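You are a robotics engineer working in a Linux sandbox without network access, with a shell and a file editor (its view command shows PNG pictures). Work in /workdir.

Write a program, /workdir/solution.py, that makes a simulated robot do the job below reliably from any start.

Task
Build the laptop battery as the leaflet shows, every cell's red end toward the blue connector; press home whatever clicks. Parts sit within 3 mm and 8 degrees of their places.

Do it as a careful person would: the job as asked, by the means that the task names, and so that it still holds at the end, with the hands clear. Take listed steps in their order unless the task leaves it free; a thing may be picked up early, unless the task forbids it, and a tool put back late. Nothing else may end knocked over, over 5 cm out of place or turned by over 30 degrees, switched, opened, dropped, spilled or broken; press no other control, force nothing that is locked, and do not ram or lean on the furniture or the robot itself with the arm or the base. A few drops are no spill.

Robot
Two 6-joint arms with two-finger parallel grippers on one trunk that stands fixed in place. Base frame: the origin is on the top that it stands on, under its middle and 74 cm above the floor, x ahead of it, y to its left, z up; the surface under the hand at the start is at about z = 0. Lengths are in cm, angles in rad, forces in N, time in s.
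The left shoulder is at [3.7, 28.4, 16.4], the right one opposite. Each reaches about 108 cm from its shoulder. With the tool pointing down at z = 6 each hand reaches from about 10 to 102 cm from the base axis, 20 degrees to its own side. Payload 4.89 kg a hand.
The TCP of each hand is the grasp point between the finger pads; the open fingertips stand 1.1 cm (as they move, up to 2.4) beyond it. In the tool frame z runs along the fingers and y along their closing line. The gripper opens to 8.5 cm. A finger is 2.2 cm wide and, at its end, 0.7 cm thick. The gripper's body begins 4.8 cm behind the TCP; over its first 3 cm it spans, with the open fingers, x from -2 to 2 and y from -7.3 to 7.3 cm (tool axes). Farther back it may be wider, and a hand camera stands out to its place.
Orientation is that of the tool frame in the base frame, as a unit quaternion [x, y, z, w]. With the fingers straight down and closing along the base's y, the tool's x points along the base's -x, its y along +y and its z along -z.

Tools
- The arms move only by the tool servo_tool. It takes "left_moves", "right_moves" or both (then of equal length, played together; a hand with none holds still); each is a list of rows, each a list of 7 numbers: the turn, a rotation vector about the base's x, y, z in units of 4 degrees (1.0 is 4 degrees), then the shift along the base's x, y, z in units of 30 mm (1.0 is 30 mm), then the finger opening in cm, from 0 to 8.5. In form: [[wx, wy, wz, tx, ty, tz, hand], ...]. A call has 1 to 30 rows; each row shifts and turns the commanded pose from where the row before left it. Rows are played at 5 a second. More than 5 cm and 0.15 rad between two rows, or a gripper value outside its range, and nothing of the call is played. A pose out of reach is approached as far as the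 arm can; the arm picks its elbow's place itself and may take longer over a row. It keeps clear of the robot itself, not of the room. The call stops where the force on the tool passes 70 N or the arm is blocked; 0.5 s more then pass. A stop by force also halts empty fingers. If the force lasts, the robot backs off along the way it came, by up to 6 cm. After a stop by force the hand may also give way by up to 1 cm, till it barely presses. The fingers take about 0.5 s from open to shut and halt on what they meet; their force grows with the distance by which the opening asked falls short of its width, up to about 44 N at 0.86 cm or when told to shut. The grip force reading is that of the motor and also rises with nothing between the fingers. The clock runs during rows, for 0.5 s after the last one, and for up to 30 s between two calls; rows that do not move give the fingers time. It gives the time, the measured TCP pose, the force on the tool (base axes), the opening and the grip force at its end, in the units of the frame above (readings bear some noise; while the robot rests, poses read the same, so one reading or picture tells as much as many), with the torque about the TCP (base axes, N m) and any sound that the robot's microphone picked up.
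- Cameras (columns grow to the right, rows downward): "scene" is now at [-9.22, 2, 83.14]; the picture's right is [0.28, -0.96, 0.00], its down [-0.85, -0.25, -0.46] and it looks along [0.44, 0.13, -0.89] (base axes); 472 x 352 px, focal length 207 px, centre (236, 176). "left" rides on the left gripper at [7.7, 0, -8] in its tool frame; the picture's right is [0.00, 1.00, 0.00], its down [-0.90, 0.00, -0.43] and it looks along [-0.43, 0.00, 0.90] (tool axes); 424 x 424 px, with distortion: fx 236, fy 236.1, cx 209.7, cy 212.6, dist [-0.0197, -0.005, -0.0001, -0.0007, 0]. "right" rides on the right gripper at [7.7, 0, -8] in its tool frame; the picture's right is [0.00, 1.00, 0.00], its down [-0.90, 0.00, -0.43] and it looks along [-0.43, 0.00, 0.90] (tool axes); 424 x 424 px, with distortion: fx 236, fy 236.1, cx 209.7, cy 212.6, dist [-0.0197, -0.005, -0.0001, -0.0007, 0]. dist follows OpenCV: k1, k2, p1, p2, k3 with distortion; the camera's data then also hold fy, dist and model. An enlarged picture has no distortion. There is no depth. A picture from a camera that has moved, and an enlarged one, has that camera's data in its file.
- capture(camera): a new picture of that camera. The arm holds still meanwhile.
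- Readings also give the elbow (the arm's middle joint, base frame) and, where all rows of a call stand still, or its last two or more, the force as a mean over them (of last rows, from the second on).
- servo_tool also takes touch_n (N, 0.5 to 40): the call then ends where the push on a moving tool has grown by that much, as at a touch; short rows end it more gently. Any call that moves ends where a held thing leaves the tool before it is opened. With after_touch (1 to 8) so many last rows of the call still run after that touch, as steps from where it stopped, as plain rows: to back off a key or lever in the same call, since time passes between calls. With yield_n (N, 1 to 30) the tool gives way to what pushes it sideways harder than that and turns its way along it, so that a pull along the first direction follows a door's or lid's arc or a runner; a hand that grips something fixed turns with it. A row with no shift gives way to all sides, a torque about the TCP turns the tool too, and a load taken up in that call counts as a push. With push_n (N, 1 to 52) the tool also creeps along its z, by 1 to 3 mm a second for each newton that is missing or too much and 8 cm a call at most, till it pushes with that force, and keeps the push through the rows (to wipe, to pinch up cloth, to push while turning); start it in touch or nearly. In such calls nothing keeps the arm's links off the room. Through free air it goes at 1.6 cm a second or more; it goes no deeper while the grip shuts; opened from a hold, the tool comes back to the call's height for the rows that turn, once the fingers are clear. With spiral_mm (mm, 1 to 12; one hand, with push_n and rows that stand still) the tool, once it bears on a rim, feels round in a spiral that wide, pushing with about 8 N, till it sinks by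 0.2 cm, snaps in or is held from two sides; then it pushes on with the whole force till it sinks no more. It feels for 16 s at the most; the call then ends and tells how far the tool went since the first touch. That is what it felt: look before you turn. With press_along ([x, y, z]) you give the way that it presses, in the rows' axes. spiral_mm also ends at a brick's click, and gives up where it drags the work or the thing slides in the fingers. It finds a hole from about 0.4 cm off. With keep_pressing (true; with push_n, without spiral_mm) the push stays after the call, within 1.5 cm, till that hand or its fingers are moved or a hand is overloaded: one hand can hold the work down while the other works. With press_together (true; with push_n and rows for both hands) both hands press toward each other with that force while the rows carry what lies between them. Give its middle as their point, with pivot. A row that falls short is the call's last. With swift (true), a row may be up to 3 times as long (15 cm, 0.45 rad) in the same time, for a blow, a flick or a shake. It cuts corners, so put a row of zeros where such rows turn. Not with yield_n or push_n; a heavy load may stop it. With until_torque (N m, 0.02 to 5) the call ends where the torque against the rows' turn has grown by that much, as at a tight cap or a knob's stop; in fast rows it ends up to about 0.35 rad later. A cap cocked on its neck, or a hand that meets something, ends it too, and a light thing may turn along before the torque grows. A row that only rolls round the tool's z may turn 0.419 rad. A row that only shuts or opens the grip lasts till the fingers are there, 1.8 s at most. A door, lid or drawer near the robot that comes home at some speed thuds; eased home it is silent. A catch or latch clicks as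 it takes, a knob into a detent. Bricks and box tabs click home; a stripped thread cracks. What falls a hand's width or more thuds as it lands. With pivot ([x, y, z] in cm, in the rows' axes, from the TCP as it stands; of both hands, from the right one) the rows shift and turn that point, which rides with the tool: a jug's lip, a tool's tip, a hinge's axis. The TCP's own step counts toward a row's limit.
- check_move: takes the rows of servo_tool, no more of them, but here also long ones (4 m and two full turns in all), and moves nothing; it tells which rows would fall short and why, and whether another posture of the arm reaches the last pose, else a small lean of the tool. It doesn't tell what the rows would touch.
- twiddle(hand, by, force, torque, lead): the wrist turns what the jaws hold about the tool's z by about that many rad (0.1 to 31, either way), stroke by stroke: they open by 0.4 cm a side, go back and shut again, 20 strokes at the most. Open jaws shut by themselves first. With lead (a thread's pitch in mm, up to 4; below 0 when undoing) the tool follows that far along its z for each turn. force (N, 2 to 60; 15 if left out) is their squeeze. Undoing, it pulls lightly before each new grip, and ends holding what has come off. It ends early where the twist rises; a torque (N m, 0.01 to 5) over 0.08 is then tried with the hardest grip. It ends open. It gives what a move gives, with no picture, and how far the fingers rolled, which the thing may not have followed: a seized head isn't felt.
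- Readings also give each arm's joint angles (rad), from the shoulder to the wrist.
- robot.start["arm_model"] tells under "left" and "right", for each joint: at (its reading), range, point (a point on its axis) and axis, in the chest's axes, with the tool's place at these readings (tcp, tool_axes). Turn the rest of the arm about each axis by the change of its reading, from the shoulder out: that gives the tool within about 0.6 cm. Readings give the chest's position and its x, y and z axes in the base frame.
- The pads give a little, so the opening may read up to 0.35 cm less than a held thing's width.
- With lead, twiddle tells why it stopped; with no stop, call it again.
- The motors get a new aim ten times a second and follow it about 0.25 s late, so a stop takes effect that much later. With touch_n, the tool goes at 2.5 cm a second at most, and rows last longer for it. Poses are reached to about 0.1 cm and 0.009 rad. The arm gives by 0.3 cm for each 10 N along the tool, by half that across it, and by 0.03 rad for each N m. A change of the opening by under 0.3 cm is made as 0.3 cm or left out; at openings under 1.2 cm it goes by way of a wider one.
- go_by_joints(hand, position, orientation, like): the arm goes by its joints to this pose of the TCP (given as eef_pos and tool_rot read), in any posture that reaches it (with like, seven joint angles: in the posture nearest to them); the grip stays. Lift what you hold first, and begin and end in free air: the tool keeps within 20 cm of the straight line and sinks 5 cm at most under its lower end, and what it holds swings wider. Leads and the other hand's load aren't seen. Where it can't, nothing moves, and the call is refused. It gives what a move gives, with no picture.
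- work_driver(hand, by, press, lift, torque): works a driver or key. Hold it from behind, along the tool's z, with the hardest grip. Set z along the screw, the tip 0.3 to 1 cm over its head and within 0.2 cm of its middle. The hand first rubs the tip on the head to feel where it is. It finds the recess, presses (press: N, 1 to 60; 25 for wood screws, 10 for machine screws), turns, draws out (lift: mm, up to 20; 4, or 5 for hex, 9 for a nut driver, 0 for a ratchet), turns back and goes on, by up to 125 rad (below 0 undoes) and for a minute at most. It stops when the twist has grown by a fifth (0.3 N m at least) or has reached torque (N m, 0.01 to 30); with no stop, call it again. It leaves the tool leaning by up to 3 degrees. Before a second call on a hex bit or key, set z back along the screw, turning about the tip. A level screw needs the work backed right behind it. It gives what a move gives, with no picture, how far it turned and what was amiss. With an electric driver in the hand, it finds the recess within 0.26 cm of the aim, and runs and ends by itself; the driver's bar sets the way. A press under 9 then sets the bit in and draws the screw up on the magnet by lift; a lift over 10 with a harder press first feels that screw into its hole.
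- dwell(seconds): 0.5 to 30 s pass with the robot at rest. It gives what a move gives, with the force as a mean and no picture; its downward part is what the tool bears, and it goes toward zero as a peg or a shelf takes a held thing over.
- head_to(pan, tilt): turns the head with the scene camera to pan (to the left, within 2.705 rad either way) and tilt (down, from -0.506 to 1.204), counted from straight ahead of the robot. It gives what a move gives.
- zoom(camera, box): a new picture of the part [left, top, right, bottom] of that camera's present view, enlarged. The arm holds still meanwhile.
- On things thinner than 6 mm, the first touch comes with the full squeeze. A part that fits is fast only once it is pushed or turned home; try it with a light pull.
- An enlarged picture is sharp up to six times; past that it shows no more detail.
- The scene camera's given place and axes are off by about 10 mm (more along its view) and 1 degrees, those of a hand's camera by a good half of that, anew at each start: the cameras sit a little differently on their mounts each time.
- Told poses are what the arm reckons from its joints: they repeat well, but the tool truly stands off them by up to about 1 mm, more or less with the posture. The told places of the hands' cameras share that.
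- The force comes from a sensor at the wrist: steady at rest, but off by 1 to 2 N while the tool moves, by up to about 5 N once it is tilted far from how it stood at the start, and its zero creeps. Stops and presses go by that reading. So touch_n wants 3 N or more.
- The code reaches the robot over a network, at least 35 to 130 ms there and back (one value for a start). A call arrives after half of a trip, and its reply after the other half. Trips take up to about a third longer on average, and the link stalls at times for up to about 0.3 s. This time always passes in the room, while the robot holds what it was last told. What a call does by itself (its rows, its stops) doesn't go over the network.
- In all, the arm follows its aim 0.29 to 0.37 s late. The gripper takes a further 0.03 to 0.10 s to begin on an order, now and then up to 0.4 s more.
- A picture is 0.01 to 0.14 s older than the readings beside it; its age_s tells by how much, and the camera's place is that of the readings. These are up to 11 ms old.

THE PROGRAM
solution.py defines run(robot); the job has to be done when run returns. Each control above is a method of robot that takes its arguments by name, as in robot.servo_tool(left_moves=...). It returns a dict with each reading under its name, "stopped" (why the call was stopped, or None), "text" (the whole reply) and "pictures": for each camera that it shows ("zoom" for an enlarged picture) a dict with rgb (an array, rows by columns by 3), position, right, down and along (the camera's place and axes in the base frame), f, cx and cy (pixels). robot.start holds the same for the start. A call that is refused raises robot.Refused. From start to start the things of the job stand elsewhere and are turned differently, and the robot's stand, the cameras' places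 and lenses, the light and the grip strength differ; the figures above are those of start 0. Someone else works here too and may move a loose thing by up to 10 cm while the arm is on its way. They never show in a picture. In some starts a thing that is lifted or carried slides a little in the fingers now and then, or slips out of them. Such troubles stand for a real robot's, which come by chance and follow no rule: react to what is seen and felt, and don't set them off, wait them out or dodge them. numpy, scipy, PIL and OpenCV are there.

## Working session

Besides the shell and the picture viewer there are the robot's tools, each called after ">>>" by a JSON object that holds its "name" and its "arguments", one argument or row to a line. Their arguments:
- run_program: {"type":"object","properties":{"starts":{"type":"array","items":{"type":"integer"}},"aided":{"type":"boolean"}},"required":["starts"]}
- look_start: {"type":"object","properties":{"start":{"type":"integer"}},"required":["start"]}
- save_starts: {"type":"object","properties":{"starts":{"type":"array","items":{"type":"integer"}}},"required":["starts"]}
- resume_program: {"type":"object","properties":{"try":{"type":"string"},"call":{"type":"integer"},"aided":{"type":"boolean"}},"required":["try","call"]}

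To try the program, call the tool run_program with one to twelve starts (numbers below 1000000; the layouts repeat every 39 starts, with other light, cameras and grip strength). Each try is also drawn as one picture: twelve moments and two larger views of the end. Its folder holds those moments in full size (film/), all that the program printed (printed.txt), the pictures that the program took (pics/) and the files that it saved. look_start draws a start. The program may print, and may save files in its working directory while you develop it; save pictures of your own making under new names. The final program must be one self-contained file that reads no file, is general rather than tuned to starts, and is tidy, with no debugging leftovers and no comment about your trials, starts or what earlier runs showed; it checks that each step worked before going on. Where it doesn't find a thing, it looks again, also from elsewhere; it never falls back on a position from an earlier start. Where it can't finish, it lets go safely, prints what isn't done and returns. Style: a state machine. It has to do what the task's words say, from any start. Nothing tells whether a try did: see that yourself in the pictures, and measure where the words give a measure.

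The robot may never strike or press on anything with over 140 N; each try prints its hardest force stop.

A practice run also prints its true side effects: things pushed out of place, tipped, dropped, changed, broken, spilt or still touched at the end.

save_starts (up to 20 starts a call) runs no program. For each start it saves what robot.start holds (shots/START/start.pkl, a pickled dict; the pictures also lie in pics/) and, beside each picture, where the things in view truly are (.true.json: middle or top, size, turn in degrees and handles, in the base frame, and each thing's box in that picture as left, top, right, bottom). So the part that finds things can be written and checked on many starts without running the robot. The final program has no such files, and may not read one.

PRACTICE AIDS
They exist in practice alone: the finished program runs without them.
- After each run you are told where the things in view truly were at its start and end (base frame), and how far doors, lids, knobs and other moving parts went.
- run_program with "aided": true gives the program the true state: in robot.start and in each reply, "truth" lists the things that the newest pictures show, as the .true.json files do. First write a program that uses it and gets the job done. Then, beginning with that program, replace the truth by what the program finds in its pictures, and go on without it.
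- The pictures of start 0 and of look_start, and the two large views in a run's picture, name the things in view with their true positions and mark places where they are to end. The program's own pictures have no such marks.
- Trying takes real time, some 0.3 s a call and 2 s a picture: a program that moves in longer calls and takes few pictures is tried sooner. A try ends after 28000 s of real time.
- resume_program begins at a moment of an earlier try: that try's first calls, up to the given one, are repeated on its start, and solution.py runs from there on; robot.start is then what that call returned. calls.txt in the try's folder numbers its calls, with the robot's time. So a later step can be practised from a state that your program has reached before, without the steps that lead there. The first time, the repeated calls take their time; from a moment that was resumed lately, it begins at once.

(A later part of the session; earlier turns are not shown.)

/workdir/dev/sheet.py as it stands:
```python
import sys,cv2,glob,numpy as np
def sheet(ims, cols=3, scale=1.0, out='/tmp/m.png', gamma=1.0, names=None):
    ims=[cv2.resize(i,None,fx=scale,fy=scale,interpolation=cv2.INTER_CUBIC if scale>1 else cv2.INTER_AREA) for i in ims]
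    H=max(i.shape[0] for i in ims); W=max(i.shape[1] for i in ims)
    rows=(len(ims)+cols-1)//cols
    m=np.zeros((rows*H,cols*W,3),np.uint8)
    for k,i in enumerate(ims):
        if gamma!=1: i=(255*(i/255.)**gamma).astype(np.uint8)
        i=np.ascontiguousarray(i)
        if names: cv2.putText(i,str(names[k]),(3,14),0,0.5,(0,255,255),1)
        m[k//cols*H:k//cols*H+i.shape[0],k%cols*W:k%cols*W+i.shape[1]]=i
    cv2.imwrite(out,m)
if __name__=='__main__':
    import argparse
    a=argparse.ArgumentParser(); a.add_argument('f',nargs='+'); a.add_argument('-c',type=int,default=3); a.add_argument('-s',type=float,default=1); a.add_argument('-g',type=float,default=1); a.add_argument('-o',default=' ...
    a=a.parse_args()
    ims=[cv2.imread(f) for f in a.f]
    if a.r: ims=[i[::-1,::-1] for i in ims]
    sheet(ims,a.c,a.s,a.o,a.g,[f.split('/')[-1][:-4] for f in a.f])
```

```bash
cd /workdir && sed -n 330,760p src/g_task.py
```

```text
            try:
                state = getattr(self, state)()
            except self.troubles as trouble:
                print("%s: %s" % (state, trouble))
                self.setbacks += 1
                state = "end" if self.setbacks > self.SETBACKS + 4 else "leave" if self.setbacks > self.SETBACKS else "recover"
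        missing = [str(place) for place in (self.bench.places if self.bench else leaflet_steps()) if not place.filled]
        print("Not done: " + "; ".join(missing) if missing else "The battery is built.")

    # getting to know the bench

    def survey(self):
        """Finds the lower shell by the red plus signs on its floor."""
        for middle in (10, -5, 25):
            for arm in self.arms:
                arm.move(arm.aim.raised(max(0, 38 - arm.aim.p[2])), self.post(arm, middle))
            for arm, view in [(arm, arm.snap()) for arm in self.arms]:
                dark = view.blobs(view.value < 0.4 * np.percentile(view.value, 85), 1.8)
                for spot in sorted((m for m, area, _ in dark if 50 < area < 400 and 12 < m[0] < 58), key=lambda m: m[0]):
                    shell = find_crosses(arm.snap(spot, 31), 1.0 + FLOOR)[0]
                    if shell is not None:
                        self.bench = Bench(shell)
                        return "calibrate"
        print("The lower shell is nowhere to be seen.")
        return "leave"

    def calibrate(self):
        """Finds how each camera sits on its hand, from the plus signs seen from several ways, and makes the arms agree."""
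        bench = self.bench
        near = bearing(-bench.shell.R[:, 1])
        for arm in self.arms:
            if arm.calibrated:
                continue
            self.make_way(arm, bench.shell.p)
            target, sightings, solids = bench.shell(CROSSES.mean(axis=0) - X), [], self.solids(arm)
            for swing, zenith, distance, off, aside in self.CALIBRATION_VIEWS:
                goal = viewpoint(target + aside * bench.shell.R[:, 0], distance, zenith, near + swing, off)
                stops = arm.clearance(goal, OPEN, solids) > 0.8 and arm.route(goal, solids)
                if stops:
                    arm.move(*stops, opening=OPEN)
                    view = arm.snap(target, 22)
                    sightings.append((view, find_crosses(view, bench.top + FLOOR, bench.shell)[1]))
            if sum(len(crosses) >= 4 for _, crosses in sightings) < 4:
                raise Trouble("too few views of the plus signs")
            shell, error = solve_mount(arm, sightings, bench.shell)
            if error > 0.06:
                arm.mount = Pose((0, 0, 0))
                raise Trouble("the views of the plus signs disagree")
            if self.other(arm).calibrated:
                arm.offset = bench.shell.p - shell.p
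                arm.snap()
            else:
                bench.board = bench.shell = shell
            arm.calibrated = True
        return "take_stock"

    def take_stock(self):
        """Finds the leaflet, which the arms must not touch, and the loose parts."""
        bench, arm = self.bench, self.right
        self.make_way(arm, bench.shell.p)
        views = []
        for u in (-8, 7):
            self.go(arm, Pose(bench.board((u, 1, 27)), turn(UP, bearing(bench.board.R[:, 1])) @ turn(Y, -8) @ DOWN))
            views.append(arm.snap())
            bench.take_in(arm.snap(bench.board((23, -3, 1)), 19))
        leaflet = find_leaflet(*views, leaflet_pose(bench.board((2, 17, -1)), bearing(bench.board.R[:, 0])))
        if leaflet is not None:
            bench.leaflet, bench.leaflet_width = leaflet, LEAFLET_SIZE[0] + 1
        self.to_post(arm)
        for arm, u in product((self.right, self.left), (10, 37)):
            bench.take_in(arm.snap(bench.board((-arm.side * u, 3, 0)), 44))
        return "choose"

    def search(self):
        """Looks round where a part was lost, then all over the bench from several places, till none of its kind is missing."""
        bench, kind = self.bench, self.place.kind
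        for view in self.searching_views():
            bench.take_in(view)
            if bench.wanted(kind) <= 0:
                return "choose"
        if bench.rejected:
            bench.rejected = []
            return "choose"
        print("A %s is nowhere to be found." % kind.name)
        return "leave"

    def searching_views(self):
        bench, (lost, self.lost) = self.bench, (self.lost, None)
        if lost is not None:
            arm = self.left if lost[1] - bench.board.p[1] > 13 else self.right
            self.make_way(arm, lost)
            for zenith, azimuth in ((8, 180), (30, 240), (30, 120)):
                if self.look(arm, lost, 30, zenith, azimuth):
                    yield arm.snap(lost, 28)
        for (x, height), u in product(((31, 30), (22, 24), (42, 36)), (0, 18, -18, 36, -36)):
            arm, below = self.left if u < 0 else self.right, vec(x, bench.board.p[1] - u, 0)
            self.make_way(arm, below)
            stops = arm.route(Pose(below + height * UP, turn(Y, 8) @ DOWN), self.solids(arm))
            if stops:
                arm.move(*stops, opening=OPEN)
                for ahead, aside in product((-10, 12), (-10, 10)):
                    yield arm.snap(below + (ahead, aside, 0), 28)

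    # getting hold of a part

    def choose(self):
        """Takes the leaflet's next open place and a part for it."""
        bench = self.bench
        place = self.place = next((place for place in bench.places if not place.filled), None)
        if place is None:
            return "leave"
        if place.upright:
            return "inspect"
        if place.tries == 0:
            place.snaps_before = self.left.snaps + self.right.snaps
        place.tries += 1
        if place.tries > self.TRIES:
            print("The %s could not be put in." % place)
            return "leave"
        if bench.wanted(place.kind) > 0:
            return "search"
        self.part = min((part for part in bench.parts if part.kind is place.kind),
                        key=lambda part: (part.failures, not bench.over_shell(part.pose.p, 3), part.pose.cm_from(bench.shell)))
        return "examine"

    def examine(self):
        """Measures the part from close by, and chooses the hand and the grip."""
        bench, part, kind = self.bench, self.part, self.part.kind
        on_left = part.pose.p[1] - bench.board.p[1] > (-14 if kind is CELL else 14)
        for self.arm in self.arms if on_left else self.arms[::-1]:
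            if np.linalg.norm((part.pose.p - self.arm.base)[:2]) > 92:
                continue
            if not (kind is COVER and bench.over_shell(part.pose.p, 4)):
                self.sight_shell(self.arm)
            self.make_way(self.arm, part.pose.p)
            views = self.look_closely()
            if not views:
                continue
            pose, support = kind.recognise(part, views, bench)
            if support < (0.36 if bench.over_shell(pose.p) else 0.45):
                print("The %s is not where it was expected." % kind.name)
                bench.strike_off(part)
                self.lost = part.pose.p
                return "choose"
            bench.update(part, self.find_mark(pose, views) if isinstance(kind, Block) else pose)
            for neighbour in bench.neighbours(part):
                if neighbour.kind in (CELL, COVER):
                    pose, support = neighbour.kind.measure(neighbour.pose, views)
                    neighbour.pose = pose if support > 0.5 else neighbour.pose
            place, seat = bench.place_of(part)
            if place and not part.pressed and kind is self.place.kind:
                place.snaps_before = self.place.snaps_before
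                self.place, part.pose = place, seat
                return "press"
            fitting = kind is self.place.kind and bench.sighted
            self.grip = self.plan_grip(kind.grips(part.pose, self.place) if fitting else kind.moving_grips(part.pose), part, part.failures)
            if self.grip:
                return "pick"
        return "clear_way"

    def clear_way(self):
        """No grip has room: takes another part first, or moves a neighbour away, or drags this one into the open."""
        part = self.part
        part.failures += 1
        if part.failures == 1 or part.kind is not self.place.kind:
            return "choose"
        neighbours = [other for other in self.bench.neighbours(part) if other.kind not in (PLATE, CIRCUIT)]
        if neighbours and part.failures % 2 == 0:
            self.part = min(neighbours, key=lambda other: (other.failures, other.pose.cm_from(part.pose)))
            return "examine"
        return "drag" if part.proven else "choose"

    def drag(self):
        """Draws the part along under the shut fingertips: into its seat if it is nearly there, else into the open."""
        bench, part, kind = self.bench, self.part, self.part.kind
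        self.arm = arm = self.left if part.pose.p[1] - bench.board.p[1] > 14 else self.right
        self.make_way(arm, part.pose.p)
        things = self.things(arm, part) + self.bases
        walls = things + ([] if bench.over_board(part.pose.p) else bench.floor()[1:])
        body, seat = part.pose(kind.points), bench.place_of(part)[1]
        way = max((3 * turn(UP, degrees) @ X for degrees in range(0, 360, 20)),
                  key=lambda way: sum(min(wall.distance(body + share * way).min() for wall in walls) for share in (0.1, 0.3, 1)))
        way = way if seat is None else (seat.p - part.pose.p) * (1, 1, 0)
        top = part.pose.p + UP * kind.boundary(part.pose.R[2])
        options = [shut_tips(top, turn(UP, degrees) @ X) for degrees in range(0, 360, 15)]
        options = [(min(0.4, *(arm.clearance(tips.raised(0.1).shifted(share * way), 0, walls) for share in (0, 0.5, 1))), tips) for tips in options]
        for room, tips in sorted(options, key=lambda option: abs(arm.roll(option[1])) / 600 - option[0]):
            stops = room > 0.03 and arm.route(tips.raised(2.5), self.solids(arm), 0, then=[tips, tips.shifted(way)])
            if stops:
                arm.move(*stops, opening=0)
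                self.height_under(tips)
                bench.sighted = bench.sighted and not bench.over_shell(top, 5)
                part.pose, part.proven, part.pressed = part.pose.shifted(way / 2), False, False
                arm.play(arm.sweep(arm.aim, arm.aim.shifted(way), step=0.25), push_n=4)
                arm.aim = arm.pose
                arm.move(arm.aim.raised(HOVER), step=1.0)
                break
        return "choose"

    def pick(self):
        """Takes the part, from where it lies or from the other hand."""
        arm, part, grip = self.arm, self.part, self.grip
        giver = self.other(arm)
        arm.move(*grip.stops, opening=grip.opening)
        self.aim_again(grip)
        part.failures += 1
        self.take(grip)
        part.failures -= 1
        part.pressed, arm.grip = False, grip
        if giver.grip:
            opening, giver.grip = giver.grip.opening, None
            giver.set_fingers(opening)
            giver.move(giver.aim.shifted(-2 * giver.aim.R[:, 2]), step=0.5)
            giver.move(giver.aim.shifted(-6 * giver.aim.R[:, 2]), step=1.5)
            self.to_post(giver)
        else:
            self.bench.sighted = self.bench.sighted and not self.bench.over_shell(part.pose.p, 1)
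            if arm.feel(arm.aim.raised(1.2), 18, step=0.3):
                self.let_go(arm, grip.opening)
                raise Trouble("the %s is caught" % part.kind.name)
            arm.move(arm.aim.raised(1.8), step=1.0)
        return {"fit": "insert", "pass": "hand_over"}.get(grip.purpose, "set_aside")

    def hand_over(self):
        """Holds a slab that lay flat out to the other hand, which is to take it by its top."""
        giver, taker, bench, part, kind = self.arm, self.other(self.arm), self.bench, self.part, self.part.kind
        toward = giver.side * bench.board.R[:, 0]
        approach = turn(np.cross(toward, UP), 52) @ -UP
        solids, options = self.solids(giver) + self.bases, []
        for (u, v), sign in product(Bench.CLEARINGS, (1, -1)):
            tool = Pose((0, 0, 0), axes(sign * bench.board.R[:, 1], approach))
            tool = tool.shifted(bench.board((u, v, 4.6)) - tool(giver.grip.held.p))
            takes = [grip.tool for grip in kind.fitting_grips(top_up(tool @ giver.grip.held), self.place)]
            if giver.clearance(tool, giver.width, solids, giver.load) > 1 and any(taker.clearance(t, 6, solids) > 1.5 for t in takes):
                options.append((tool.cm_from(giver.aim) / 15 + abs(giver.roll(tool)) / 90 + abs(u - 14) / 10, tool))
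        options.sort(key=lambda option: option[0])
        stops = next(filter(None, (self.low_route(giver, tool) for _, tool in options[2 * part.failures:] or options)), None)
        part.failures += 1
        if stops is None:
            raise Trouble("no room to hand the %s over" % kind.name)
        giver.move(*stops, step=2.5)
        part.pose = top_up(giver.part_pose)
        self.to_post(taker)
        self.arm, views = taker, []
        for swing in (-25, 25):
            if self.look(taker, part.pose.p, 19, 60, bearing(toward) + swing, 30, views):
                views.append(taker.snap(part.pose.p, kind.field))
        part.pose, support = fit(kind, part.pose, views, vec(0.3, 0.2, 0.3, 6, 5, 2), giver.pose.R, 0.5)
        self.grip = self.plan_grip(kind.fitting_grips(part.pose, self.place), part) if support > 0.3 else None
        if self.grip is None:
            raise Trouble("the other hand cannot take the %s" % kind.name)
        part.failures -= 1
        return "pick"

    def set_aside(self):
        """Puts the part down on a clear stretch of the board, rolled over if the grip is for that."""
        arm, bench, kind, grip = self.arm, self.bench, self.part.kind, self.arm.grip
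        along = max(np.eye(3), key=lambda axis: (abs(axis @ grip.landing) < 0.75) * (axis @ kind.size))
        resting, floor, things = axes(along, -grip.landing).T, bench.floor(), self.things(arm) + self.bases
        options = []
        for (u, v), yaw in product(Bench.CLEARINGS, range(0, 360, 45)):
            pose = bench.board @ Pose((u, v, kind.extent(grip.landing)), turn(UP, yaw) @ resting)
            if arm.side * (pose.p[1] - bench.board.p[1]) > -14 and all(map(bench.over_board, pose(corners(kind.size + 1)))):
                room = min(solid.distance(pose(kind.points)).min() for solid in things)
                askew = abs(np.sin(np.radians(yaw)))
                cost = pose.cm_from(arm.pose) / 25 + abs(arm.roll(grip.tool_at(pose))) / 90 + 2 * askew - min(room, 4)
                if room > 0.8:
                    options.append((cost, grip.tool_at(pose)))
        for _, tool in sorted(options, key=lambda option: option[0])[:60]:
            if arm.clearance(tool, grip.opening, things) > 0.6 and arm.clearance(tool.raised(0.3), grip.width, floor) > 0.1:
                stops = self.low_route(arm, tool.raised(3), then=[tool])
                if stops:
                    arm.move(*stops, step=2.5)
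                    self.put_down(arm, 3.4)
                    return "examine" if kind is self.place.kind and grip.purpose == "roll" else "choose"
        self.put_down(arm, arm.part_pose.p[2] - bench.ground(arm.part_pose.p))
        raise Trouble("no room to put the %s aside" % kind.name)

    # putting it in

    def insert(self):
        """Carries the part to its place and lowers it in by feel."""
        arm, bench, part, kind = self.arm, self.bench, self.part, self.part.kind
        for _ in range(2):
            self.sight_shell(arm)
            seat = (self.seat_for(arm.grip) or [None])[0]
            stops = seat and self.low_route(arm, arm.grip.tool_at(seat).raised(kind.entry + 1.2), kind.size[0] < 10)
            if not stops:
                raise Trouble("no way to the place of the %s" % kind.name)
            arm.move(*stops, step=2.5)
            self.check_hold()
            bench.sighted = False
            if self.feel_in(seat):
                part.pose = seat
                self.let_go(arm, arm.grip.width + kind.release)
                return "press"
            arm.move(arm.aim.raised(2), step=1.0)
            if kind is COVER:
                break
        part.failures += 1
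        raise Trouble("the %s does not go in" % kind.name)

    def press(self):
        """Feels with shut fingers how high the part stands, and presses it home where it is made to snap or sits tight."""
        arm, part, kind = self.arm, self.part, self.part.kind
        across = part.pose.R @ np.cross(kind.closing, UP)
        self.heights = []
        for x in kind.press_points:
            top = part.pose((x, 0, kind.size[2] / 2))
            tips = min((shut_tips(top, sign * across) for sign in (1, -1)), key=lambda tips: abs(arm.roll(tips) - arm.roll(arm.aim) / 2))
            self.go(arm, tips.raised(2.5), 0)
            self.bench.sighted = False
            height = self.height_under(tips)
            force = 52 if kind.snaps and not self.snapped else 20 if height > 0.12 else 0
            if force and -0.4 < height < kind.caught + 0.25:
                arm.push(force, tips.p[2] - 0.4)
                arm.move(tips.raised(height + 0.7), step=0.5)
                height = self.height_under(tips)
            self.heights.append(height)
            arm.move(tips.raised(2.5), step=1.0)
        part.pressed = True
        return "check"

    def check(self):
        """Judges whether the part is home: by its snap, by how high it stands, and by sight where it has play."""
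        arm, bench, place, part, kind = self.arm, self.bench, self.place, self.part, self.part.kind
        home = all(abs(height) < 0.28 for height in self.heights)
        if kind.snaps:
            home = self.snapped
        elif home and kind.play is not None:
            twin = bench.shell.inverse() @ part.pose
            self.sight_shell(arm)
            seat = bench.shell @ twin
            if not self.look(arm, seat.p, 19, 3, bearing(-bench.board.R[:, 1]), 60):
                raise Trouble("no view of the %s" % kind.name)
            part.pose, support = fit(kind, seat, [arm.snap(seat.p, kind.field)], vec(0.3, 0.2, 0.01, 0.5, 0.5, 3), seat.R, 0.5)
            home = support > 0.6 and np.all(np.abs(seat.local(part.pose.p)[:2]) < kind.play) and part.pose.degrees_from(seat) < 6
        if home:
            place.filled = True
            bench.parts.remove(part)
        else:
            print("The %s is not home." % kind.name)
            part.proven = False
        return "choose"

    def inspect(self):
        """Looks along a contact plate in the shell to see whether it has come to lean, or has left its slot."""
        self.arm = arm = self.right
        bench, plate = self.bench, self.place.upright[0]
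        self.sight_shell(arm)
        self.make_way(arm, bench.shell.p)
        seat = bench.seats(plate)[0]
        if plate.corrections < 5 and self.look(arm, seat((0, -1.3, 0.5)), 17, 45, bearing(-bench.shell.R[:, 1]), 0):
            pose, support = STANDING_PLATE.measure(seat, [arm.snap(seat((0, -1.0, 0.6)), 5.5)])
            if support < 0.5:
                plate.filled, plate.corrections = False, plate.corrections + 3
                bench.parts.append(Part(PLATE, seat))
                return "choose"
            if angle_between(pose.R[:, 2], UP) > 4.5:
                self.grip = self.plan_grip(PLATE.fitting_grips(pose, plate), plate)
                if self.grip:
                    plate.corrections += 1
                    return "straighten"
        self.place.upright.pop(0)
        return "choose"

    def straighten(self):
        """Takes the leaning plate by its ends and sets it upright in its slot."""
        arm, bench, grip = self.arm, self.bench, self.grip
        seat = bench.seats(self.place.upright[0])[0]
        arm.move(*grip.stops, opening=grip.opening)
        bench.sighted = False
        self.take(grip)
        held = arm.pose @ grip.held
        goal = grip.tool_at(Pose(held.p + seat.R[:, 0] * -seat.local(held.p)[0], seat.R)).raised(0.04)
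        arm.play(arm.sweep(arm.aim, goal, step=0.1, swing=2) + [goal] * 2, touch_n=12)
        self.let_go(arm, grip.width + PLATE.release)
        return "choose"

    # trouble and the end

    def recover(self):
        """Backs the hands off and sees what they still hold, so that the job can be taken up again from what is seen."""
        for arm in sorted(self.arms, key=lambda arm: arm.grip is not None):
            if not arm.is_at(arm.aim, 0.2, 1):
                arm.play(arm.sweep(arm.aim, arm.pose, step=1.0))
            if arm.grip:
                arm.set_fingers(0)
                if not arm.has(arm.grip):
                    self.note_fall(arm.part_pose)
                    arm.grip = None
            if arm.station is None and arm.pose.p[2] < TRAVEL_HEIGHT + 3:
                if arm.grip is None:
                    arm.set_fingers(max(arm.opening, arm.width + 0.6))
                arm.feel(backed_off(arm.aim, 2.5), 20, step=0.4)
        if self.bench is None:
            return "survey"
        holder = next((arm for arm in self.arms if arm.grip), None)
        if holder:
            self.to_post(self.other(holder))
            self.arm = holder
            return "set_aside"
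        return "choose" if self.place else "calibrate"

    def leave(self):
        """Puts down what is still held and takes both hands clear of the work."""
        if self.bench is not None:
            for arm in sorted(self.arms, key=lambda arm: (arm.grip is None, arm.station == "overhead")):
                if arm.grip:
                    self.put_down(arm, arm.part_pose.p[2] - self.bench.ground(arm.part_pose.p))
                self.to_post(arm)
        return "end"


def run(robot):
    Assembly(robot).run()
```

>>> {"name": "run_program", "arguments": {
  "starts": [0,3,7,9,12,17],
  "aided": true
}}

```text
start 0: the program ran to its end; ended at 1261 s after 990 calls; force stops 0; side effects: none; picture: runs/021_start0/film.png
truly, at the start (base frame, cm): green battery cell middle [22.8, 23.7, 1.9], turned 90.0 degrees; green battery cell middle [42.9, 32.9, 1.9], turned 113.0 degrees; green battery cell middle [28.2, 23.7, 1.9], turned -90.0 degrees; green battery cell middle [22.6, 34.4, 2.1], turned -61.0 degrees; green battery cell middle [33.6, 23.7, 1.9], turned -90.0 degrees; protection board middle [21.8, 5.5, 2.0], turned -90.0 degrees; cell clamp middle [31.5, -12.5, 2.0], turned -82.0 degrees; cell clamp middle [31.5, -17.7, 2.0], turned -100.0 degrees; cell clamp middle [31.5, -22.9, 2.0], turned -86.0 degrees; connector block middle [42.4, -8.7, 1.6], turned 77.0 degrees; thermal fuse middle [42.3, -28.1, 1.4], turned -35.0 degrees; upper battery shell middle [39.5, 5.5, 1.8], turned -90.0 degrees; battery leaflet middle [56.2, 3.6, 13.3], turned -91.0 degrees; lower battery shell middle [29.8, 5.5, 2.2], turned -90.0 degrees; grey job board middle [30.3, 5.5, 1.0], turned -90.0 degrees; orange cloth middle [28.8, -53.1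, 1.7], its own corners [[26.4, -49.2, 0.1], [21.1, -56.9, 0.3], [31.8, -61.6, 0.1], [39.6, -44.0, 0.1]], 29% lying open
truly, at the end (base frame, cm): green battery cell middle [28.5, 6.5, 2.1], turned -90.0 degrees; connector block middle [30.5, -5.2, 2.5], turned 90.0 degrees; upper battery shell middle [29.9, 5.6, 2.8], turned -90.0 degrees
real 1327 s | 16 seen, off: [] | 4 notes: insert: the part slipped out of the fingers | The cell is not where it was expected. | set_aside: the part slipped out of the fingers | The battery is built.

start 3: the program ran to its end; ended at 1968 s after 1855 calls; force stops 0; side effects: none; picture: runs/021_start3/film.png
truly, at the start (base frame, cm): green battery cell middle [45.7, 35.4, 1.9], turned 155.0 degrees; green battery cell middle [24.7, 41.1, 1.9], turned 22.0 degrees; green battery cell middle [44.1, 40.9, 1.9], turned -14.0 degrees; green battery cell middle [33.2, 28.7, 1.9], turned -90.0 degrees; green battery cell middle [43.0, 27.4, 1.9], turned 19.0 degrees; protection board middle [26.8, 10.5, 2.0], turned -90.0 degrees; cell clamp middle [36.5, -7.5, 2.0], turned -82.0 degrees; cell clamp middle [36.5, -12.7, 2.0], turned -100.0 degrees; cell clamp middle [36.5, -17.9, 2.0], turned -86.0 degrees; connector block middle [46.5, -7.6, 1.6], turned 40.0 degrees; thermal fuse middle [46.7, -23.4, 1.4], turned 153.0 degrees; upper battery shell middle [44.5, 10.5, 1.8], turned -90.0 degrees; battery leaflet middle [61.3, 6.7, 13.3], turned -90.0 degrees; lower battery shell middle [34.8, 10.5, 2.2], turned -90.0 degrees; grey job board middle [35.3, 10.5, 1.0], turned -90.0 degrees
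truly, at the end (base frame, cm): contact plate middle [28.3, -7.0, 1.9], turned -90.0 degrees; contact plate middle [28.3, -10.8, 1.9], turned -90.0 degrees; contact plate middle [28.3, -14.6, 1.9], turned -90.0 degrees; contact plate middle [28.3, -18.4, 1.9], turned -90.0 degrees; green battery cell middle [45.7, 35.4, 1.9], turned 155.0 degrees; green battery cell middle [24.7, 41.1, 1.9], turned 22.0 degrees; green battery cell middle [44.1, 40.9, 1.9], turned -14.0 degrees; green battery cell middle [33.2, 28.7, 1.9], turned -90.0 degrees; green battery cell middle [38.2, 53.3, 0.9], turned 164.0 degrees; green battery cell middle [43.0, 27.4, 1.9], turned 19.0 degrees; protection board middle [26.8, 10.5, 2.0], turned -90.0 degrees; cell clamp middle [36.5, -7.5, 2.0], turned -82.0 degrees; cell clamp middle [36.5, -12.7, 2.0], turned -100.0 degrees; cell clamp middle [36.5, -17.9, 2.0], turned -86.0 degrees; connector block middle [46.5, -7.6, 1.6], turned 40.0 degrees; thermal fuse middle [46.7, -23.4, 1.4], turned 153.0 degrees
real 1494 s | 0 seen, off: [] | 82 notes: calibrate: too few views of the plus signs | calibrate: too few views of the plus signs | calibrate: too few views of the plus signs | Not done: contact plate at (-11.2, -0.2) cm from the shell's middle; c

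start 7: the program ran to its end; ended at 1130 s after 927 calls; force stops 0; side effects: none; picture: runs/021_start7/film.png
truly, at the start (base frame, cm): green battery cell middle [47.8, 29.7, 1.9], turned 81.0 degrees; green battery cell middle [22.4, 26.3, 1.9], turned -139.0 degrees; green battery cell middle [25.5, 36.2, 1.9], turned 92.0 degrees; green battery cell middle [33.2, 23.7, 1.9], turned -90.0 degrees; green battery cell middle [42.2, 38.6, 1.9], turned -25.0 degrees; green battery cell middle [38.6, 23.7, 1.9], turned -90.0 degrees; protection board middle [26.8, 5.5, 2.0], turned -90.0 degrees; cell clamp middle [36.5, -12.5, 2.0], turned -82.0 degrees; cell clamp middle [36.5, -17.7, 2.0], turned -100.0 degrees; cell clamp middle [36.5, -22.9, 2.0], turned -86.0 degrees; connector block middle [41.1, -14.5, 1.6], turned 85.0 degrees; upper battery shell middle [44.5, 5.5, 1.8], turned -90.0 degrees; battery leaflet middle [61.5, 3.7, 13.3], turned -93.0 degrees
truly, at the end (base frame, cm): green battery cell middle [33.6, 13.3, 2.1], turned -90.0 degrees; green battery cell middle [33.5, -0.4, 2.1], turned -90.0 degrees; connector block middle [35.5, -5.3, 2.5], turned -90.0 degrees; upper battery shell middle [34.9, 5.6, 2.8], turned -90.0 degrees
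real 1153 s | 16 seen, off: [] | 5 notes: pick: the part slipped out of the fingers | pick: the part slipped out of the fingers | The thermal fuse is not where it was expected. | The battery is built.

start 9: the program ran to its end; ended at 1380 s after 1190 calls; force stops 0; side effects: pack fuse is still touched; picture: runs/021_start9/film.png
truly, at the start (base frame, cm): green battery cell middle [38.5, 22.2, 1.9], turned -38.0 degrees; connector block middle [42.3, -11.4, 1.6], turned 82.0 degrees; thermal fuse middle [51.2, -22.5, 0.4], turned -150.0 degrees; upper battery shell middle [39.5, 5.5, 1.8], turned -90.0 degrees; battery leaflet middle [57.4, 2.9, 13.3], turned -93.0 degrees
truly, at the end (base frame, cm): green battery cell middle [28.4, -0.6, 2.1], turned -90.0 degrees; cell clamp middle [31.5, -12.5, 2.0], turned -82.0 degrees; cell clamp middle [31.5, -17.7, 2.0], turned -100.0 degrees; cell clamp middle [31.5, -22.9, 2.0], turned -86.0 degrees; connector block middle [42.3, -11.4, 1.6], turned -19.0 degrees; thermal fuse middle [39.6, -19.5, 5.0], turned 65.0 degrees; upper battery shell middle [39.6, 5.5, 1.8], turned -90.0 degrees; grey job board middle [30.3, 5.5, 1.0], turned -90.0 degrees; battery leaflet middle [57.4, 2.9, 13.3], turned -93.0 degrees; orange cloth middle [28.8, -53.1, 1.7], its own corners [[26.4, -49.2, 0.1], [21.1, -56.9, 0.3], [31.8, -61.6, 0.1], [39.6, -44.0, 0.1]], 29% lying open
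real 1262 s | 10 seen, off: [] | 86 notes: leave: the right arm fell short | leave: the right arm fell short | leave: the right arm fell short | Not done: thermal fuse at (10.9, -1.6) cm from the shell's middle; con

start 12: the program ran to its end; ended at 1201 s after 979 calls; force stops 0; side effects: none; picture: runs/021_start12/film.png
truly, at the start (base frame, cm): green battery cell middle [38.5, 31.5, 2.0], turned 109.0 degrees; green battery cell middle [47.4, 42.3, 1.9], turned -33.0 degrees; green battery cell middle [44.2, 28.5, 1.9], turned 96.0 degrees; connector block middle [48.2, -7.0, 1.6], turned -33.0 degrees; thermal fuse middle [41.6, -26.7, 0.4], turned -171.0 degrees; upper battery shell middle [46.0, 10.7, 1.8], turned 93.0 degrees; battery leaflet middle [62.0, 12.4, 13.3], turned -87.0 degrees; lower battery shell middle [34.8, 10.5, 2.2], turned -90.0 degrees; grey job board middle [35.3, 10.5, 1.0], turned -90.0 degrees
truly, at the end (base frame, cm): green battery cell middle [35.7, 4.6, 2.1], turned -90.0 degrees; green battery cell middle [33.5, 11.4, 2.1], turned -90.0 degrees; green battery cell middle [35.7, 18.3, 2.1], turned -90.0 degrees; connector block middle [35.5, -0.4, 2.5], turned -90.0 degrees; upper battery shell middle [34.9, 10.5, 2.8], turned -90.0 degrees
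real 1175 s | 15 seen, off: [] | 7 notes: set_aside: the right arm fell short | set_aside: the right arm fell short | set_aside: the right arm fell short | The battery is built.

start 17: the program ran to its end; ended at 1650 s after 1280 calls; force stops 0; side effects: none; picture: runs/021_start17/film.png
truly, at the start (base frame, cm): green battery cell middle [18.9, 31.7, 1.9], turned -90.0 degrees; green battery cell middle [42.9, 32.1, 1.9], turned -1.0 degrees; green battery cell middle [24.6, 35.6, 1.9], turned 71.0 degrees; green battery cell middle [30.0, 26.3, 2.2], turned -168.0 degrees; green battery cell middle [34.4, 40.2, 1.7], turned -114.0 degrees; green battery cell middle [40.7, 26.4, 1.9], turned 132.0 degrees; protection board middle [21.8, 5.5, 2.0], turned -90.0 degrees; connector block middle [44.8, 7.1, 1.1], turned 1.0 degrees; thermal fuse middle [49.7, -23.5, 0.4], turned 98.0 degrees; upper battery shell middle [39.5, 5.5, 1.8], turned -90.0 degrees; battery leaflet middle [57.3, 2.0, 13.3], turned -90.0 degrees; lower battery shell middle [29.8, 5.5, 2.2], turned -90.0 degrees; grey job board middle [30.3, 5.5, 1.0], turned -90.0 degrees
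truly, at the end (base frame, cm): green battery cell middle [28.6, 13.3, 2.1], turned -90.0 degrees; green battery cell middle [30.8, 13.3, 2.1], turned -90.0 degrees; green battery cell middle [28.6, -0.4, 2.1], turned -90.0 degrees; green battery cell middle [30.8, 6.4, 2.1], turned -90.0 degrees; connector block middle [30.5, -5.4, 2.5], turned -90.0 degrees; upper battery shell middle [29.9, 5.5, 2.8], turned -90.0 degrees
real 1675 s | 15 seen, off: [] | 11 notes: hand_over: the other hand cannot take the protection board | hand_over: the other hand cannot take the protection board | pick: the fingers missed the cell clamp | The battery is built.
```

```bash
cd /workdir && for s in 0 3 7 9 12 17; do echo "=== $s"; grep -v "^\[\|^   " runs/021_start$s/trace.txt | uniq -c | cut -c1-200 | head -30; grep FINAL runs/021_start$s/trace.txt; done
```

```text
=== 0
      1 insert: the part slipped out of the fingers
      1 The cell is not where it was expected.
      1 set_aside: the part slipped out of the fingers
      1 The battery is built.
   FINAL 0 contact plate [ 0.08 -0.05  0.  ] 0.0 1
   FINAL 1 contact plate [ 0.01 -0.05  0.  ] 0.0 0
   FINAL 2 contact plate [ 0.05 -0.05  0.  ] 0.0 0
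   FINAL 3 contact plate [-0.01 -0.05  0.  ] 0.0 0
   FINAL 4 cell [0.04 0.05 0.  ] 0.0 0
   FINAL 5 cell [ 0.08 -0.05  0.  ] 0.0 0
   FINAL 6 cell [0.03 0.05 0.  ] 0.0 0
   FINAL 7 cell [ 0.04 -0.05  0.  ] 0.0 22
   FINAL 8 cell [-0.02 -0.05  0.  ] 0.0 0
   FINAL 9 cell [0.03 0.05 0.  ] 0.0 180
   FINAL 10 thermal fuse [ 0.02 -0.01  0.  ] 0.0 0
   FINAL 11 connector [ 0.02 -0.04  0.  ] 0.0 0
   FINAL 12 protection board [-0.01  0.09  0.05] 0.0 0
   FINAL 13 cell clamp [-0.03 -0.05 -0.03] 0.0 0
   FINAL 14 cell clamp [ 0.01 -0.05 -0.03] 0.0 0
   FINAL 15 cell clamp [ 0.05 -0.05 -0.03] 0.0 0
=== 3
     81 calibrate: too few views of the plus signs
      1 Not done: contact plate at (-11.2, -0.2) cm from the shell's middle; contact plate at (-4.3, -0.2) cm from the shell's middle; contact plate at (2.5, -0.2) cm from the shell's middle; contact 
=== 7
      1 pick: the cell seems to have moved
      2 pick: the part slipped out of the fingers
      1 The thermal fuse is not where it was expected.
      1 The battery is built.
   FINAL 0 contact plate [ 0.08 -0.05  0.  ] -1.0 0
   FINAL 1 contact plate [ 0.01 -0.05  0.  ] -1.0 0
   FINAL 2 contact plate [-0.05 -0.05  0.  ] -2.0 0
   FINAL 3 contact plate [-0.01 -0.05  0.  ] -1.0 0
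   FINAL 4 cell [0.04 0.05 0.  ] 0.0 0
   FINAL 5 cell [ 0.08 -0.05  0.  ] 0.0 22
   FINAL 6 cell [ 0.12 -0.05  0.  ] 0.0 0
   FINAL 7 cell [0.04 0.05 0.  ] 0.0 22
   FINAL 8 cell [-0.02  0.05  0.  ] 0.0 23
   FINAL 9 cell [ 0.03 -0.05  0.  ] 0.0 0
   FINAL 10 thermal fuse [ 0.02 -0.01  0.  ] 0.0 0
   FINAL 11 connector [ 0.02 -0.04  0.  ] 0.0 0
   FINAL 12 protection board [-0.01  0.09  0.05] 0.0 0
   FINAL 13 cell clamp [-0.03 -0.05 -0.03] 0.0 0
   FINAL 14 cell clamp [ 0.01 -0.05 -0.03] 0.0 0
   FINAL 15 cell clamp [ 0.05 -0.05 -0.03] 0.0 0
=== 9
      1 set_aside: no room to put the upper shell aside
     80 set_aside: the right arm fell short
      4 leave: the right arm fell short
      1 Not done: thermal fuse at (10.9, -1.6) cm from the shell's middle; connector at (10.9, 0.6) cm from the shell's middle; protection board at (-0.9, 2.3) cm from the shell's middle; cell clamp a
   FINAL 0 contact plate [-0.02 -0.05  0.  ] 1.0 0
   FINAL 1 contact plate [ 0.01 -0.05  0.  ] 0.0 1
   FINAL 2 contact plate [ 0.06 -0.05  0.  ] 0.0 0
   FINAL 3 contact plate [-0.    0.05  0.  ] 0.0 0
   FINAL 4 cell [0.05 0.05 0.  ] 0.0 0
   FINAL 5 cell [-0.02  0.05  0.  ] 0.0 23
   FINAL 6 cell [ 0.12 -0.05  0.  ] 0.0 0
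   FINAL 7 cell [ 0.05 -0.05  0.  ] 0.0 0
   FINAL 8 cell [-0.02  0.05  0.  ] 0.0 0
   FINAL 9 cell [ 0.12 -0.15  0.  ] 0.0 6
=== 12
      6 set_aside: the right arm fell short
      1 The battery is built.
   FINAL 0 contact plate [-0.03  0.05  0.  ] 0.0 0
   FINAL 1 contact plate [0.01 0.05 0.  ] 0.0 0
   FINAL 2 contact plate [ 0.05 -0.05  0.  ] 0.0 0
   FINAL 3 contact plate [-0.    0.05  0.  ] 0.0 0
   FINAL 4 cell [0.04 0.05 0.  ] 0.0 0
   FINAL 5 cell [0.08 0.05 0.  ] 0.0 0
   FINAL 6 cell [0.03 0.05 0.  ] 0.0 45
   FINAL 7 cell [0.15 0.05 0.  ] 0.0 23
   FINAL 8 cell [0.08 0.05 0.  ] 0.0 0
   FINAL 9 cell [0.03 0.05 0.  ] 0.0 158
   FINAL 10 thermal fuse [0.02 0.09 0.  ] 0.0 0
   FINAL 11 connector [0.02 0.07 0.  ] 0.0 0
   FINAL 12 protection board [-0.01  0.1   0.05] 0.0 0
   FINAL 13 cell clamp [-0.02  0.05 -0.03] 0.0 0
   FINAL 15 cell clamp [ 0.05  0.05 -0.03] 0.0 0
=== 17
      3 insert: the part slipped out of the fingers
      1 The thermal fuse is not where it was expected.
      1 insert: the part slipped out of the fingers
      1 The protection board is not where it was expected.
      3 hand_over: the other hand cannot take the protection board
      1 pick: the fingers missed the cell clamp
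      1 The battery is built.
   FINAL 0 contact plate [0.08 0.05 0.  ] -1.0 0
   FINAL 1 contact plate [ 0.01 -0.05  0.  ] 0.0 0
   FINAL 2 contact plate [0.05 0.05 0.  ] -1.0 0
   FINAL 3 contact plate [-0.01 -0.05  0.  ] 0.0 0
   FINAL 4 cell [ 0.04 -0.05  0.  ] 0.0 0
   FINAL 5 cell [0.08 0.05 0.  ] 0.0 0
   FINAL 6 cell [0.03 0.05 0.  ] 0.0 22
   FINAL 7 cell [0.04 0.05 0.  ] 0.0 0
   FINAL 8 cell [ 0.08 -0.05  0.  ] 0.0 22
   FINAL 9 cell [0.03 0.05 0.  ] 0.0 45
   FINAL 10 thermal fuse [ 0.02 -0.01  0.  ] 0.0 0
   FINAL 11 connector [ 0.02 -0.04  0.  ] 0.0 0
   FINAL 12 protection board [-0.01 -0.    0.05] 0.0 0
   FINAL 13 cell clamp [-0.03 -0.05 -0.03] 0.0 0
   FINAL 15 cell clamp [ 0.05 -0.05 -0.03] 0.0 0
```

```bash
cd /workdir && head -20 runs/021_start3/trace.txt; echo; grep -n "no room to put" -B45 -A14 runs/021_start9/trace.txt | cut -c1-220
```

```text
[survey] t=0 call=0 
[calibrate] t=6 call=5 
   mount left [6, 6, 6, 6, 6, 6, 6] rms 0.010 [34.86 10.53  1.04] y-89.95
calibrate: too few views of the plus signs
[recover] t=61 call=60 
[calibrate] t=61 call=60 
calibrate: too few views of the plus signs
[recover] t=86 call=83 
[calibrate] t=86 call=83 
calibrate: too few views of the plus signs
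[recover] t=111 call=107 
[calibrate] t=111 call=107 
calibrate: too few views of the plus signs
[recover] t=136 call=131 
[calibrate] t=136 call=131 
calibrate: too few views of the plus signs
[recover] t=161 call=154 
[calibrate] t=161 call=154 
calibrate: too few views of the plus signs
[recover] t=183 call=175 

157-   #171 cell v[93] sup 0.77 [ 40.44 -19.34   1.91] y-89.9 t0.0 d[-0.03  0.03 -0.  ] w[-0.  -0.   0.1] T[40.5, -19.4, 1.9] y-90 t0
158-   take w 1.80 (1.80) F [-0.3 -0.3  0.4]
159-[insert] t=597 call=500 
160-   #172 cell v[94] sup 0.67 [28.59 13.23  5.47] y-90.0 t1.2 d[0.06 0.   0.01] w[-0.   1.3  0. ] T[28.6, 13.2, 5.4] y-90 t0
161-   #173 cell v[94] sup 0.66 [28.59 13.23  5.46] y-90.0 t1.3 d[0.06 0.   0.01] w[-0.   1.4  0. ] T[28.6, 13.2, 5.4] y-90 t0
162-   HOLD cell truth-expected (tool axes) [ 0.05 -0.03  0.06] tilt 0; taken [-0.04 -0.02 -0.01]
163-   feel (4,) free left [0.03 0.04 0.04] F [-0.3  0.5 -0.6] w 1.8  in shell [-0.04  0.03  1.09]
164-[press] t=617 call=513 
165-   feel (5,) touch left [0.02 0.   0.65] F [-0.1 -0.1  0.6] w 0.0 
166-   heights [-0.05] snapped False
167-[check] t=624 call=517 
168-[examine] t=624 call=517 cell [-0.89 -1.35]
169-   shell v95 [29.87  5.54  1.03] y-89.93 d[-0.02  0.  ] [29.9, 5.5, 2.2]
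170-   recognise cell v[97, 98] #177 sup 0.78 [35.97 45.51  0.9 ] y-1.1 t0.0 R2[-0. -0.  1.] T[36.0, 45.5, 0.9] y-1 t1
171-   plan left fit cost 0.0 open 2.90 roll -33 z[-0. -0. -1.] 0.4s
172-[pick] t=641 call=533 
173-   #178 cell v[99] sup 0.73 [35.96 45.48  0.9 ] y-1.2 t0.0 d[-0.01 -0.03 -0.  ] w[-0.   0.  -0.1] T[36.0, 45.5, 0.9] y-1 t1
174-   take w 1.80 (1.80) F [-0.4  1.1  1.5]
175-[insert] t=654 call=542 
176-   #179 cell v[100] sup 0.52 [28.53  6.34  5.46] y-89.4 t0.1 d[0.   0.01 0.  ] w[-0.   0.  -0.3] T[28.5, 6.4, 5.5] y-90 t1
177-   #180 cell v[100] sup 0.52 [28.53  6.34  5.47] y-89.4 t0.1 d[ 0.    0.01 -0.  ] w[-0.   0.  -0.3] T[28.5, 6.4, 5.5] y-90 t1
178-   HOLD cell truth-expected (tool axes) [ 0.1  -0.01 -0.04] tilt 1; taken [ 0.04 -0.   -0.01]
179-   feel (4,) free left [-0.02  0.02  0.04] F [0.4 1.  1. ] w 1.8  in shell [-0.02 -0.02  1.09]
180-[press] t=671 call=552 
181-   feel (5,) touch left [-0.   -0.01  0.72] F [0.2 0.2 2. ] w 0.0 
182-   heights [0.02] snapped False
183-[check] t=677 call=556 
184-[examine] t=677 call=556 cell [ 5.97 -1.35]
185-   shell v101 [29.85  5.54  1.03] y-89.90 d[-0.   -0.01] [29.9, 5.5, 2.2]
186-   recognise cell v[103, 104] #184 sup 0.81 [38.5  22.2   1.92] y-37.4 t0.0 R2[-0.  0.  1.] T[38.5, 22.2, 1.9] y-38 t0
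187-   #185 per shell v[103, 104] sup 0.22 [39.51  9.23  2.1 ] y90.0 t2.8 d[0.01 0.01 0.17] w[-1.7  2.5  0.2] T[39.5, 5.5, 1.8] y-90 t0
188-   plan left None 2.3s
189-   recognise cell v[105, 106] #188 sup 0.82 [38.49 22.19  1.93] y-37.5 t0.0 R2[-0. -0.  1.] T[38.5, 22.2, 1.9] y-38 t0
190-   #189 per shell v[105, 106] sup 0.14 [39.63  9.24  2.1 ] y90.9 t2.8 d[0.12 0.02 0.18] w[-2.5 -0.7  1. ] T[39.5, 5.5, 1.8] y-90 t0
191-   plan right None 2.4s
192-[clear_way] t=702 call=578 
193-[examine] t=702 call=578 cell [ 5.97 -1.35]
194-   recognise per shell v[107, 108] #194 sup 0.69 [39.49  9.3   1.85] y89.9 t0.0 R2[ 0. -0.  1.] T[39.5, 5.5, 1.8] y-90 t0
195-   #195 per shell v[107, 108] sup 0.78 [39.49  5.68  1.82] y-90.2 t0.4 d[ 0.12  0.15 -0.11] w[-0.6  0.3 -0.2] T[39.5, 5.5, 1.8] y-90 t0
196-   plan right move cost 9.0 open 7.00 roll 45 z[ 0.  0. -1.] 0.7s
197-[pick] t=721 call=592 
198-   #196 per shell v[109] sup 0.71 [39.47  9.37  1.85] y89.9 t0.0 d[-0.01  0.07 -0.  ] w[-0.  0.  0.] T[39.5, 5.5, 1.8] y-90 t0
199-   take w 5.59 (5.60) F [-0.5 -0.1 -0.8]
200-[set_aside] t=734 call=599 
201-   feel (4,) touch left [0.03 0.02 0.89] F [-0.2 -0.9  0.3] w 5.59 
202:set_aside: no room to put the upper shell aside
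203-[recover] t=743 call=604 
204-   feel (20,) free left [0.01 0.   0.  ] F [ 0.1  0.2 -0.8] w 7.6 
205-[examine] t=747 call=606 cell [ 5.97 -1.35]
206-   recognise cell v[110, 111] #199 sup 0.83 [38.51 22.21  1.91] y-37.4 t0.0 R2[-0.  0.  1.] T[38.5, 22.2, 1.9] y-38 t0
207-   #200 per shell v[110, 111] sup 0.21 [39.59  9.33  1.88] y89.5 t3.8 d[ 0.06 -0.   -0.07] w[-1.4  3.7 -0.7] T[39.6, 5.5, 1.8] y-90 t0
208-   plan left None 2.4s
209-   recognise cell v[112, 113] #203 sup 0.82 [38.49 22.2   1.93] y-37.5 t0.0 R2[-0.  0.  1.] T[38.5, 22.2, 1.9] y-38 t0
210-   #204 per shell v[112, 113] sup 0.18 [39.51  9.33  1.83] y89.1 t5.7 d[-0.02 -0.01 -0.12] w[-1.4  5.8 -1.1] T[39.6, 5.5, 1.8] y-90 t0
211-   plan right None 2.5s
212-[clear_way] t=772 call=626 
213-[drag] t=772 call=626 
214-   feel (5,) touch left [0.02 0.03 0.75] F [0.5 0.5 1.8] w 0.0 
215-[examine] t=794 call=635 cell [ 5.97 -1.35]
216-   recognise cell v[114, 115] #209 sup 0.83 [38.71 22.49  1.91] y-37.5 t0.0 R2[-0.  0.  1.] T[38.7, 22.5, 1.9] y-38 t23
```

```bash
cd /workdir && grep -n "fell short" -B14 -A6 runs/021_start12/trace.txt | cut -c1-220 | head -90; cat dev/v.py dev/off.py dev/ed.py
```

```text
220-   recognise connector v[115, 116, 117] #224 sup 0.95 [48.26 -6.98  1.67] y-7.0 t90.0 R2[-1. -0.  0.] T[48.2, -7.0, 1.6] y-33 t90
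221-   plan right move cost 10.0 open 3.30 roll 10 z[ 0. -0. -1.] 0.6s
222-[pick] t=729 call=575 
223-   #225 connector v[118] sup 0.95 [48.25 -6.94  1.68] y5.0 t90.0 d[-0.    0.04  0.  ] w[ 0. -0.  0.] T[48.2, -7.0, 1.6] y-33 t90
224-   take w 2.40 (2.40) F [1.4 0.  0.5]
225-[set_aside] t=739 call=582 
226-   feel (4,) touch left [0.05 0.11 0.42] F [ 1.6 -0.4  0.4] w 2.4 
227-[examine] t=751 call=589 connector [10.88  0.64]
228-   recognise connector v[119, 120, 121] #234 sup 0.88 [ 45.4  -10.33   1.68] y16.5 t90.0 R2[-1.  0.  0.] T[45.3, -10.4, 1.6] y-11 t90
229-   plan right roll cost 5.0 open 3.30 roll -16 z[-0.47 -0.   -0.88] 0.8s
230-[pick] t=758 call=599 
231-   #235 connector v[122] sup 0.89 [ 45.38 -10.34   1.68] y6.0 t90.0 d[-0.02 -0.01 -0.  ] w[ 0.  -0.  -0.1] T[45.3, -10.4, 1.6] y-11 t90
232-   take w 2.40 (2.40) F [ 1.8 -0.7 -0.1]
233-[set_aside] t=769 call=606 
234:set_aside: the right arm fell short
235-[recover] t=780 call=619 
236-   feel (20,) free left [0.09 0.17 0.04] F [ 1.7 -0.3 -0.1] w 2.4 
237-[set_aside] t=784 call=622 
238:set_aside: the right arm fell short
239-[recover] t=792 call=633 
240-   feel (20,) free left [0.06 0.18 0.03] F [ 1.3 -0.6  0.2] w 2.4 
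241-[set_aside] t=796 call=636 
242:set_aside: the right arm fell short
243-[recover] t=804 call=647 
244-   feel (20,) free left [0.12 0.09 0.12] F [2.  0.1 0.3] w 2.4 
245-[set_aside] t=808 call=650 
246:set_aside: the right arm fell short
247-[recover] t=816 call=661 
248-   feel (20,) free left [0.16 0.07 0.16] F [ 1.4 -0.5 -0.3] w 2.4 
249-[set_aside] t=820 call=664 
250:set_aside: the right arm fell short
251-[recover] t=828 call=675 
252-   feel (20,) free left [0.17 0.02 0.1 ] F [ 1.1  0.  -0.4] w 2.4 
253-[set_aside] t=832 call=678 
254-   feel (4,) touch left [0.16 0.02 0.48] F [ 1.4 -0.5  0.7] w 2.4 
255:set_aside: the right arm fell short
256-[recover] t=854 call=699 
257-   feel (20,) free left [-0.08  0.09 -2.03] F [1.5 0.  0.2] w 3.87 
258-[examine] t=858 call=702 connector [10.88  0.64]
259-   recognise connector v[123, 124, 125] #248 sup 0.77 [ 45.32 -18.62   2.21] y44.9 t0.1 R2[ 0. -0.  1.] T[45.2, -18.6, 2.1] y-135 t0
260-   plan right fit cost 0.3 open 3.30 roll 31 z[ 0.  0. -1.] 0.7s
261-[pick] t=869 call=714 
exec(open('/workdir/dev/off.py').read())
ims=[];names=[];cache={}
args=sys.argv[1:]; scale=float(args.pop(0)); cols=int(args.pop(0))
for spec in args:
    run,idx=spec.split(':')
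    if run not in cache: cache[run]=load(run)
    D,arms,V=cache[run]
    for i in idx.split(','):
        if i[0]=='#':
            f=D['fits'][int(i[1:])]; K={k.name:k for k in LOOSE_KINDS}[f['kind']]
            for j in f['views']: ims.append(draw(V[j],K,Pose(*f['pose']))); names.append('%s v%d'%(i,j))
        else: ims.append(draw(V[int(i)])); names.append(i); v=V[int(i)]; print(i,v.tag,v.tool.p,v.tool.R[:,2],v.target)
show(ims,cols=cols,scale=scale,names=names,gamma=0.7)
"""offline helpers: load logs as Views"""
import sys,pickle,glob
sys.path.insert(0,'/workdir/dev')
from sheet import sheet
for f in sorted(glob.glob('/workdir/src/*.py')): exec(compile(open(f).read(),f,'exec'))
np.set_printoptions(precision=2,suppress=True,linewidth=220)
class FakeArm:
    def __init__(s,name): s.name=name; s.mount=Pose((0,0,0)); s.white=None; s.offset=np.zeros(3)
def load(run,final_mount=True):
    D=pickle.load(open(f'/workdir/runs/{run}/log.pkl','rb')); arms={n:FakeArm(n) for n in('left','right')}; V=[]
    for l in D['log']:
        a=arms[l['arm']]; a.pose=Pose(*l['tool']); a.width=l['width']; a.white=l['white']; a.mount=Pose(*l['mount']); a.offset=l.get('offset',np.zeros(3))
        v=View(l['pic'],a); v.tool=a.pose; v.tag=l['tag']; v.truth=l['truth']; v.target=l['target']; v.raw=l['pic']['rgb']; v.index=len(V); V.append(v)
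    return D,arms,V
def draw(v,kind=None,pose=None,img=None,col=(0,255,255)):
    if img is None: img=np.ascontiguousarray(v.raw[:,:,::-1])
    if kind is not None:
        for pts,t,s in kind.outlines(v,pose):
            h=cv2.convexHull((v.project(pose(pts))*16).astype(np.int32)); cv2.polylines(img,[h],True,col,1,cv2.LINE_AA,4)
    return img
def show(ims,cols=4,scale=0.8,names=None,gamma=1): sheet([i[::-1,::-1] for i in ims],cols,scale,names=names,gamma=gamma)
def edit(path,*pairs):
    path='/workdir/src/'+path; s=open(path).read()
    for a,b in zip(pairs[::2],pairs[1::2]):
        assert s.count(a)==1,(path,s.count(a),a)
        s=s.replace(a,b)
    open(path,'w').write(s)
def between(path,a,b,new):
    path='/workdir/src/'+path; s=open(path).read()
    assert s.count(a)==1,(path,s.count(a),a)
    i=s.index(a); j=s.index(b,i); open(path,'w').write(s[:i]+new+s[j:])
```

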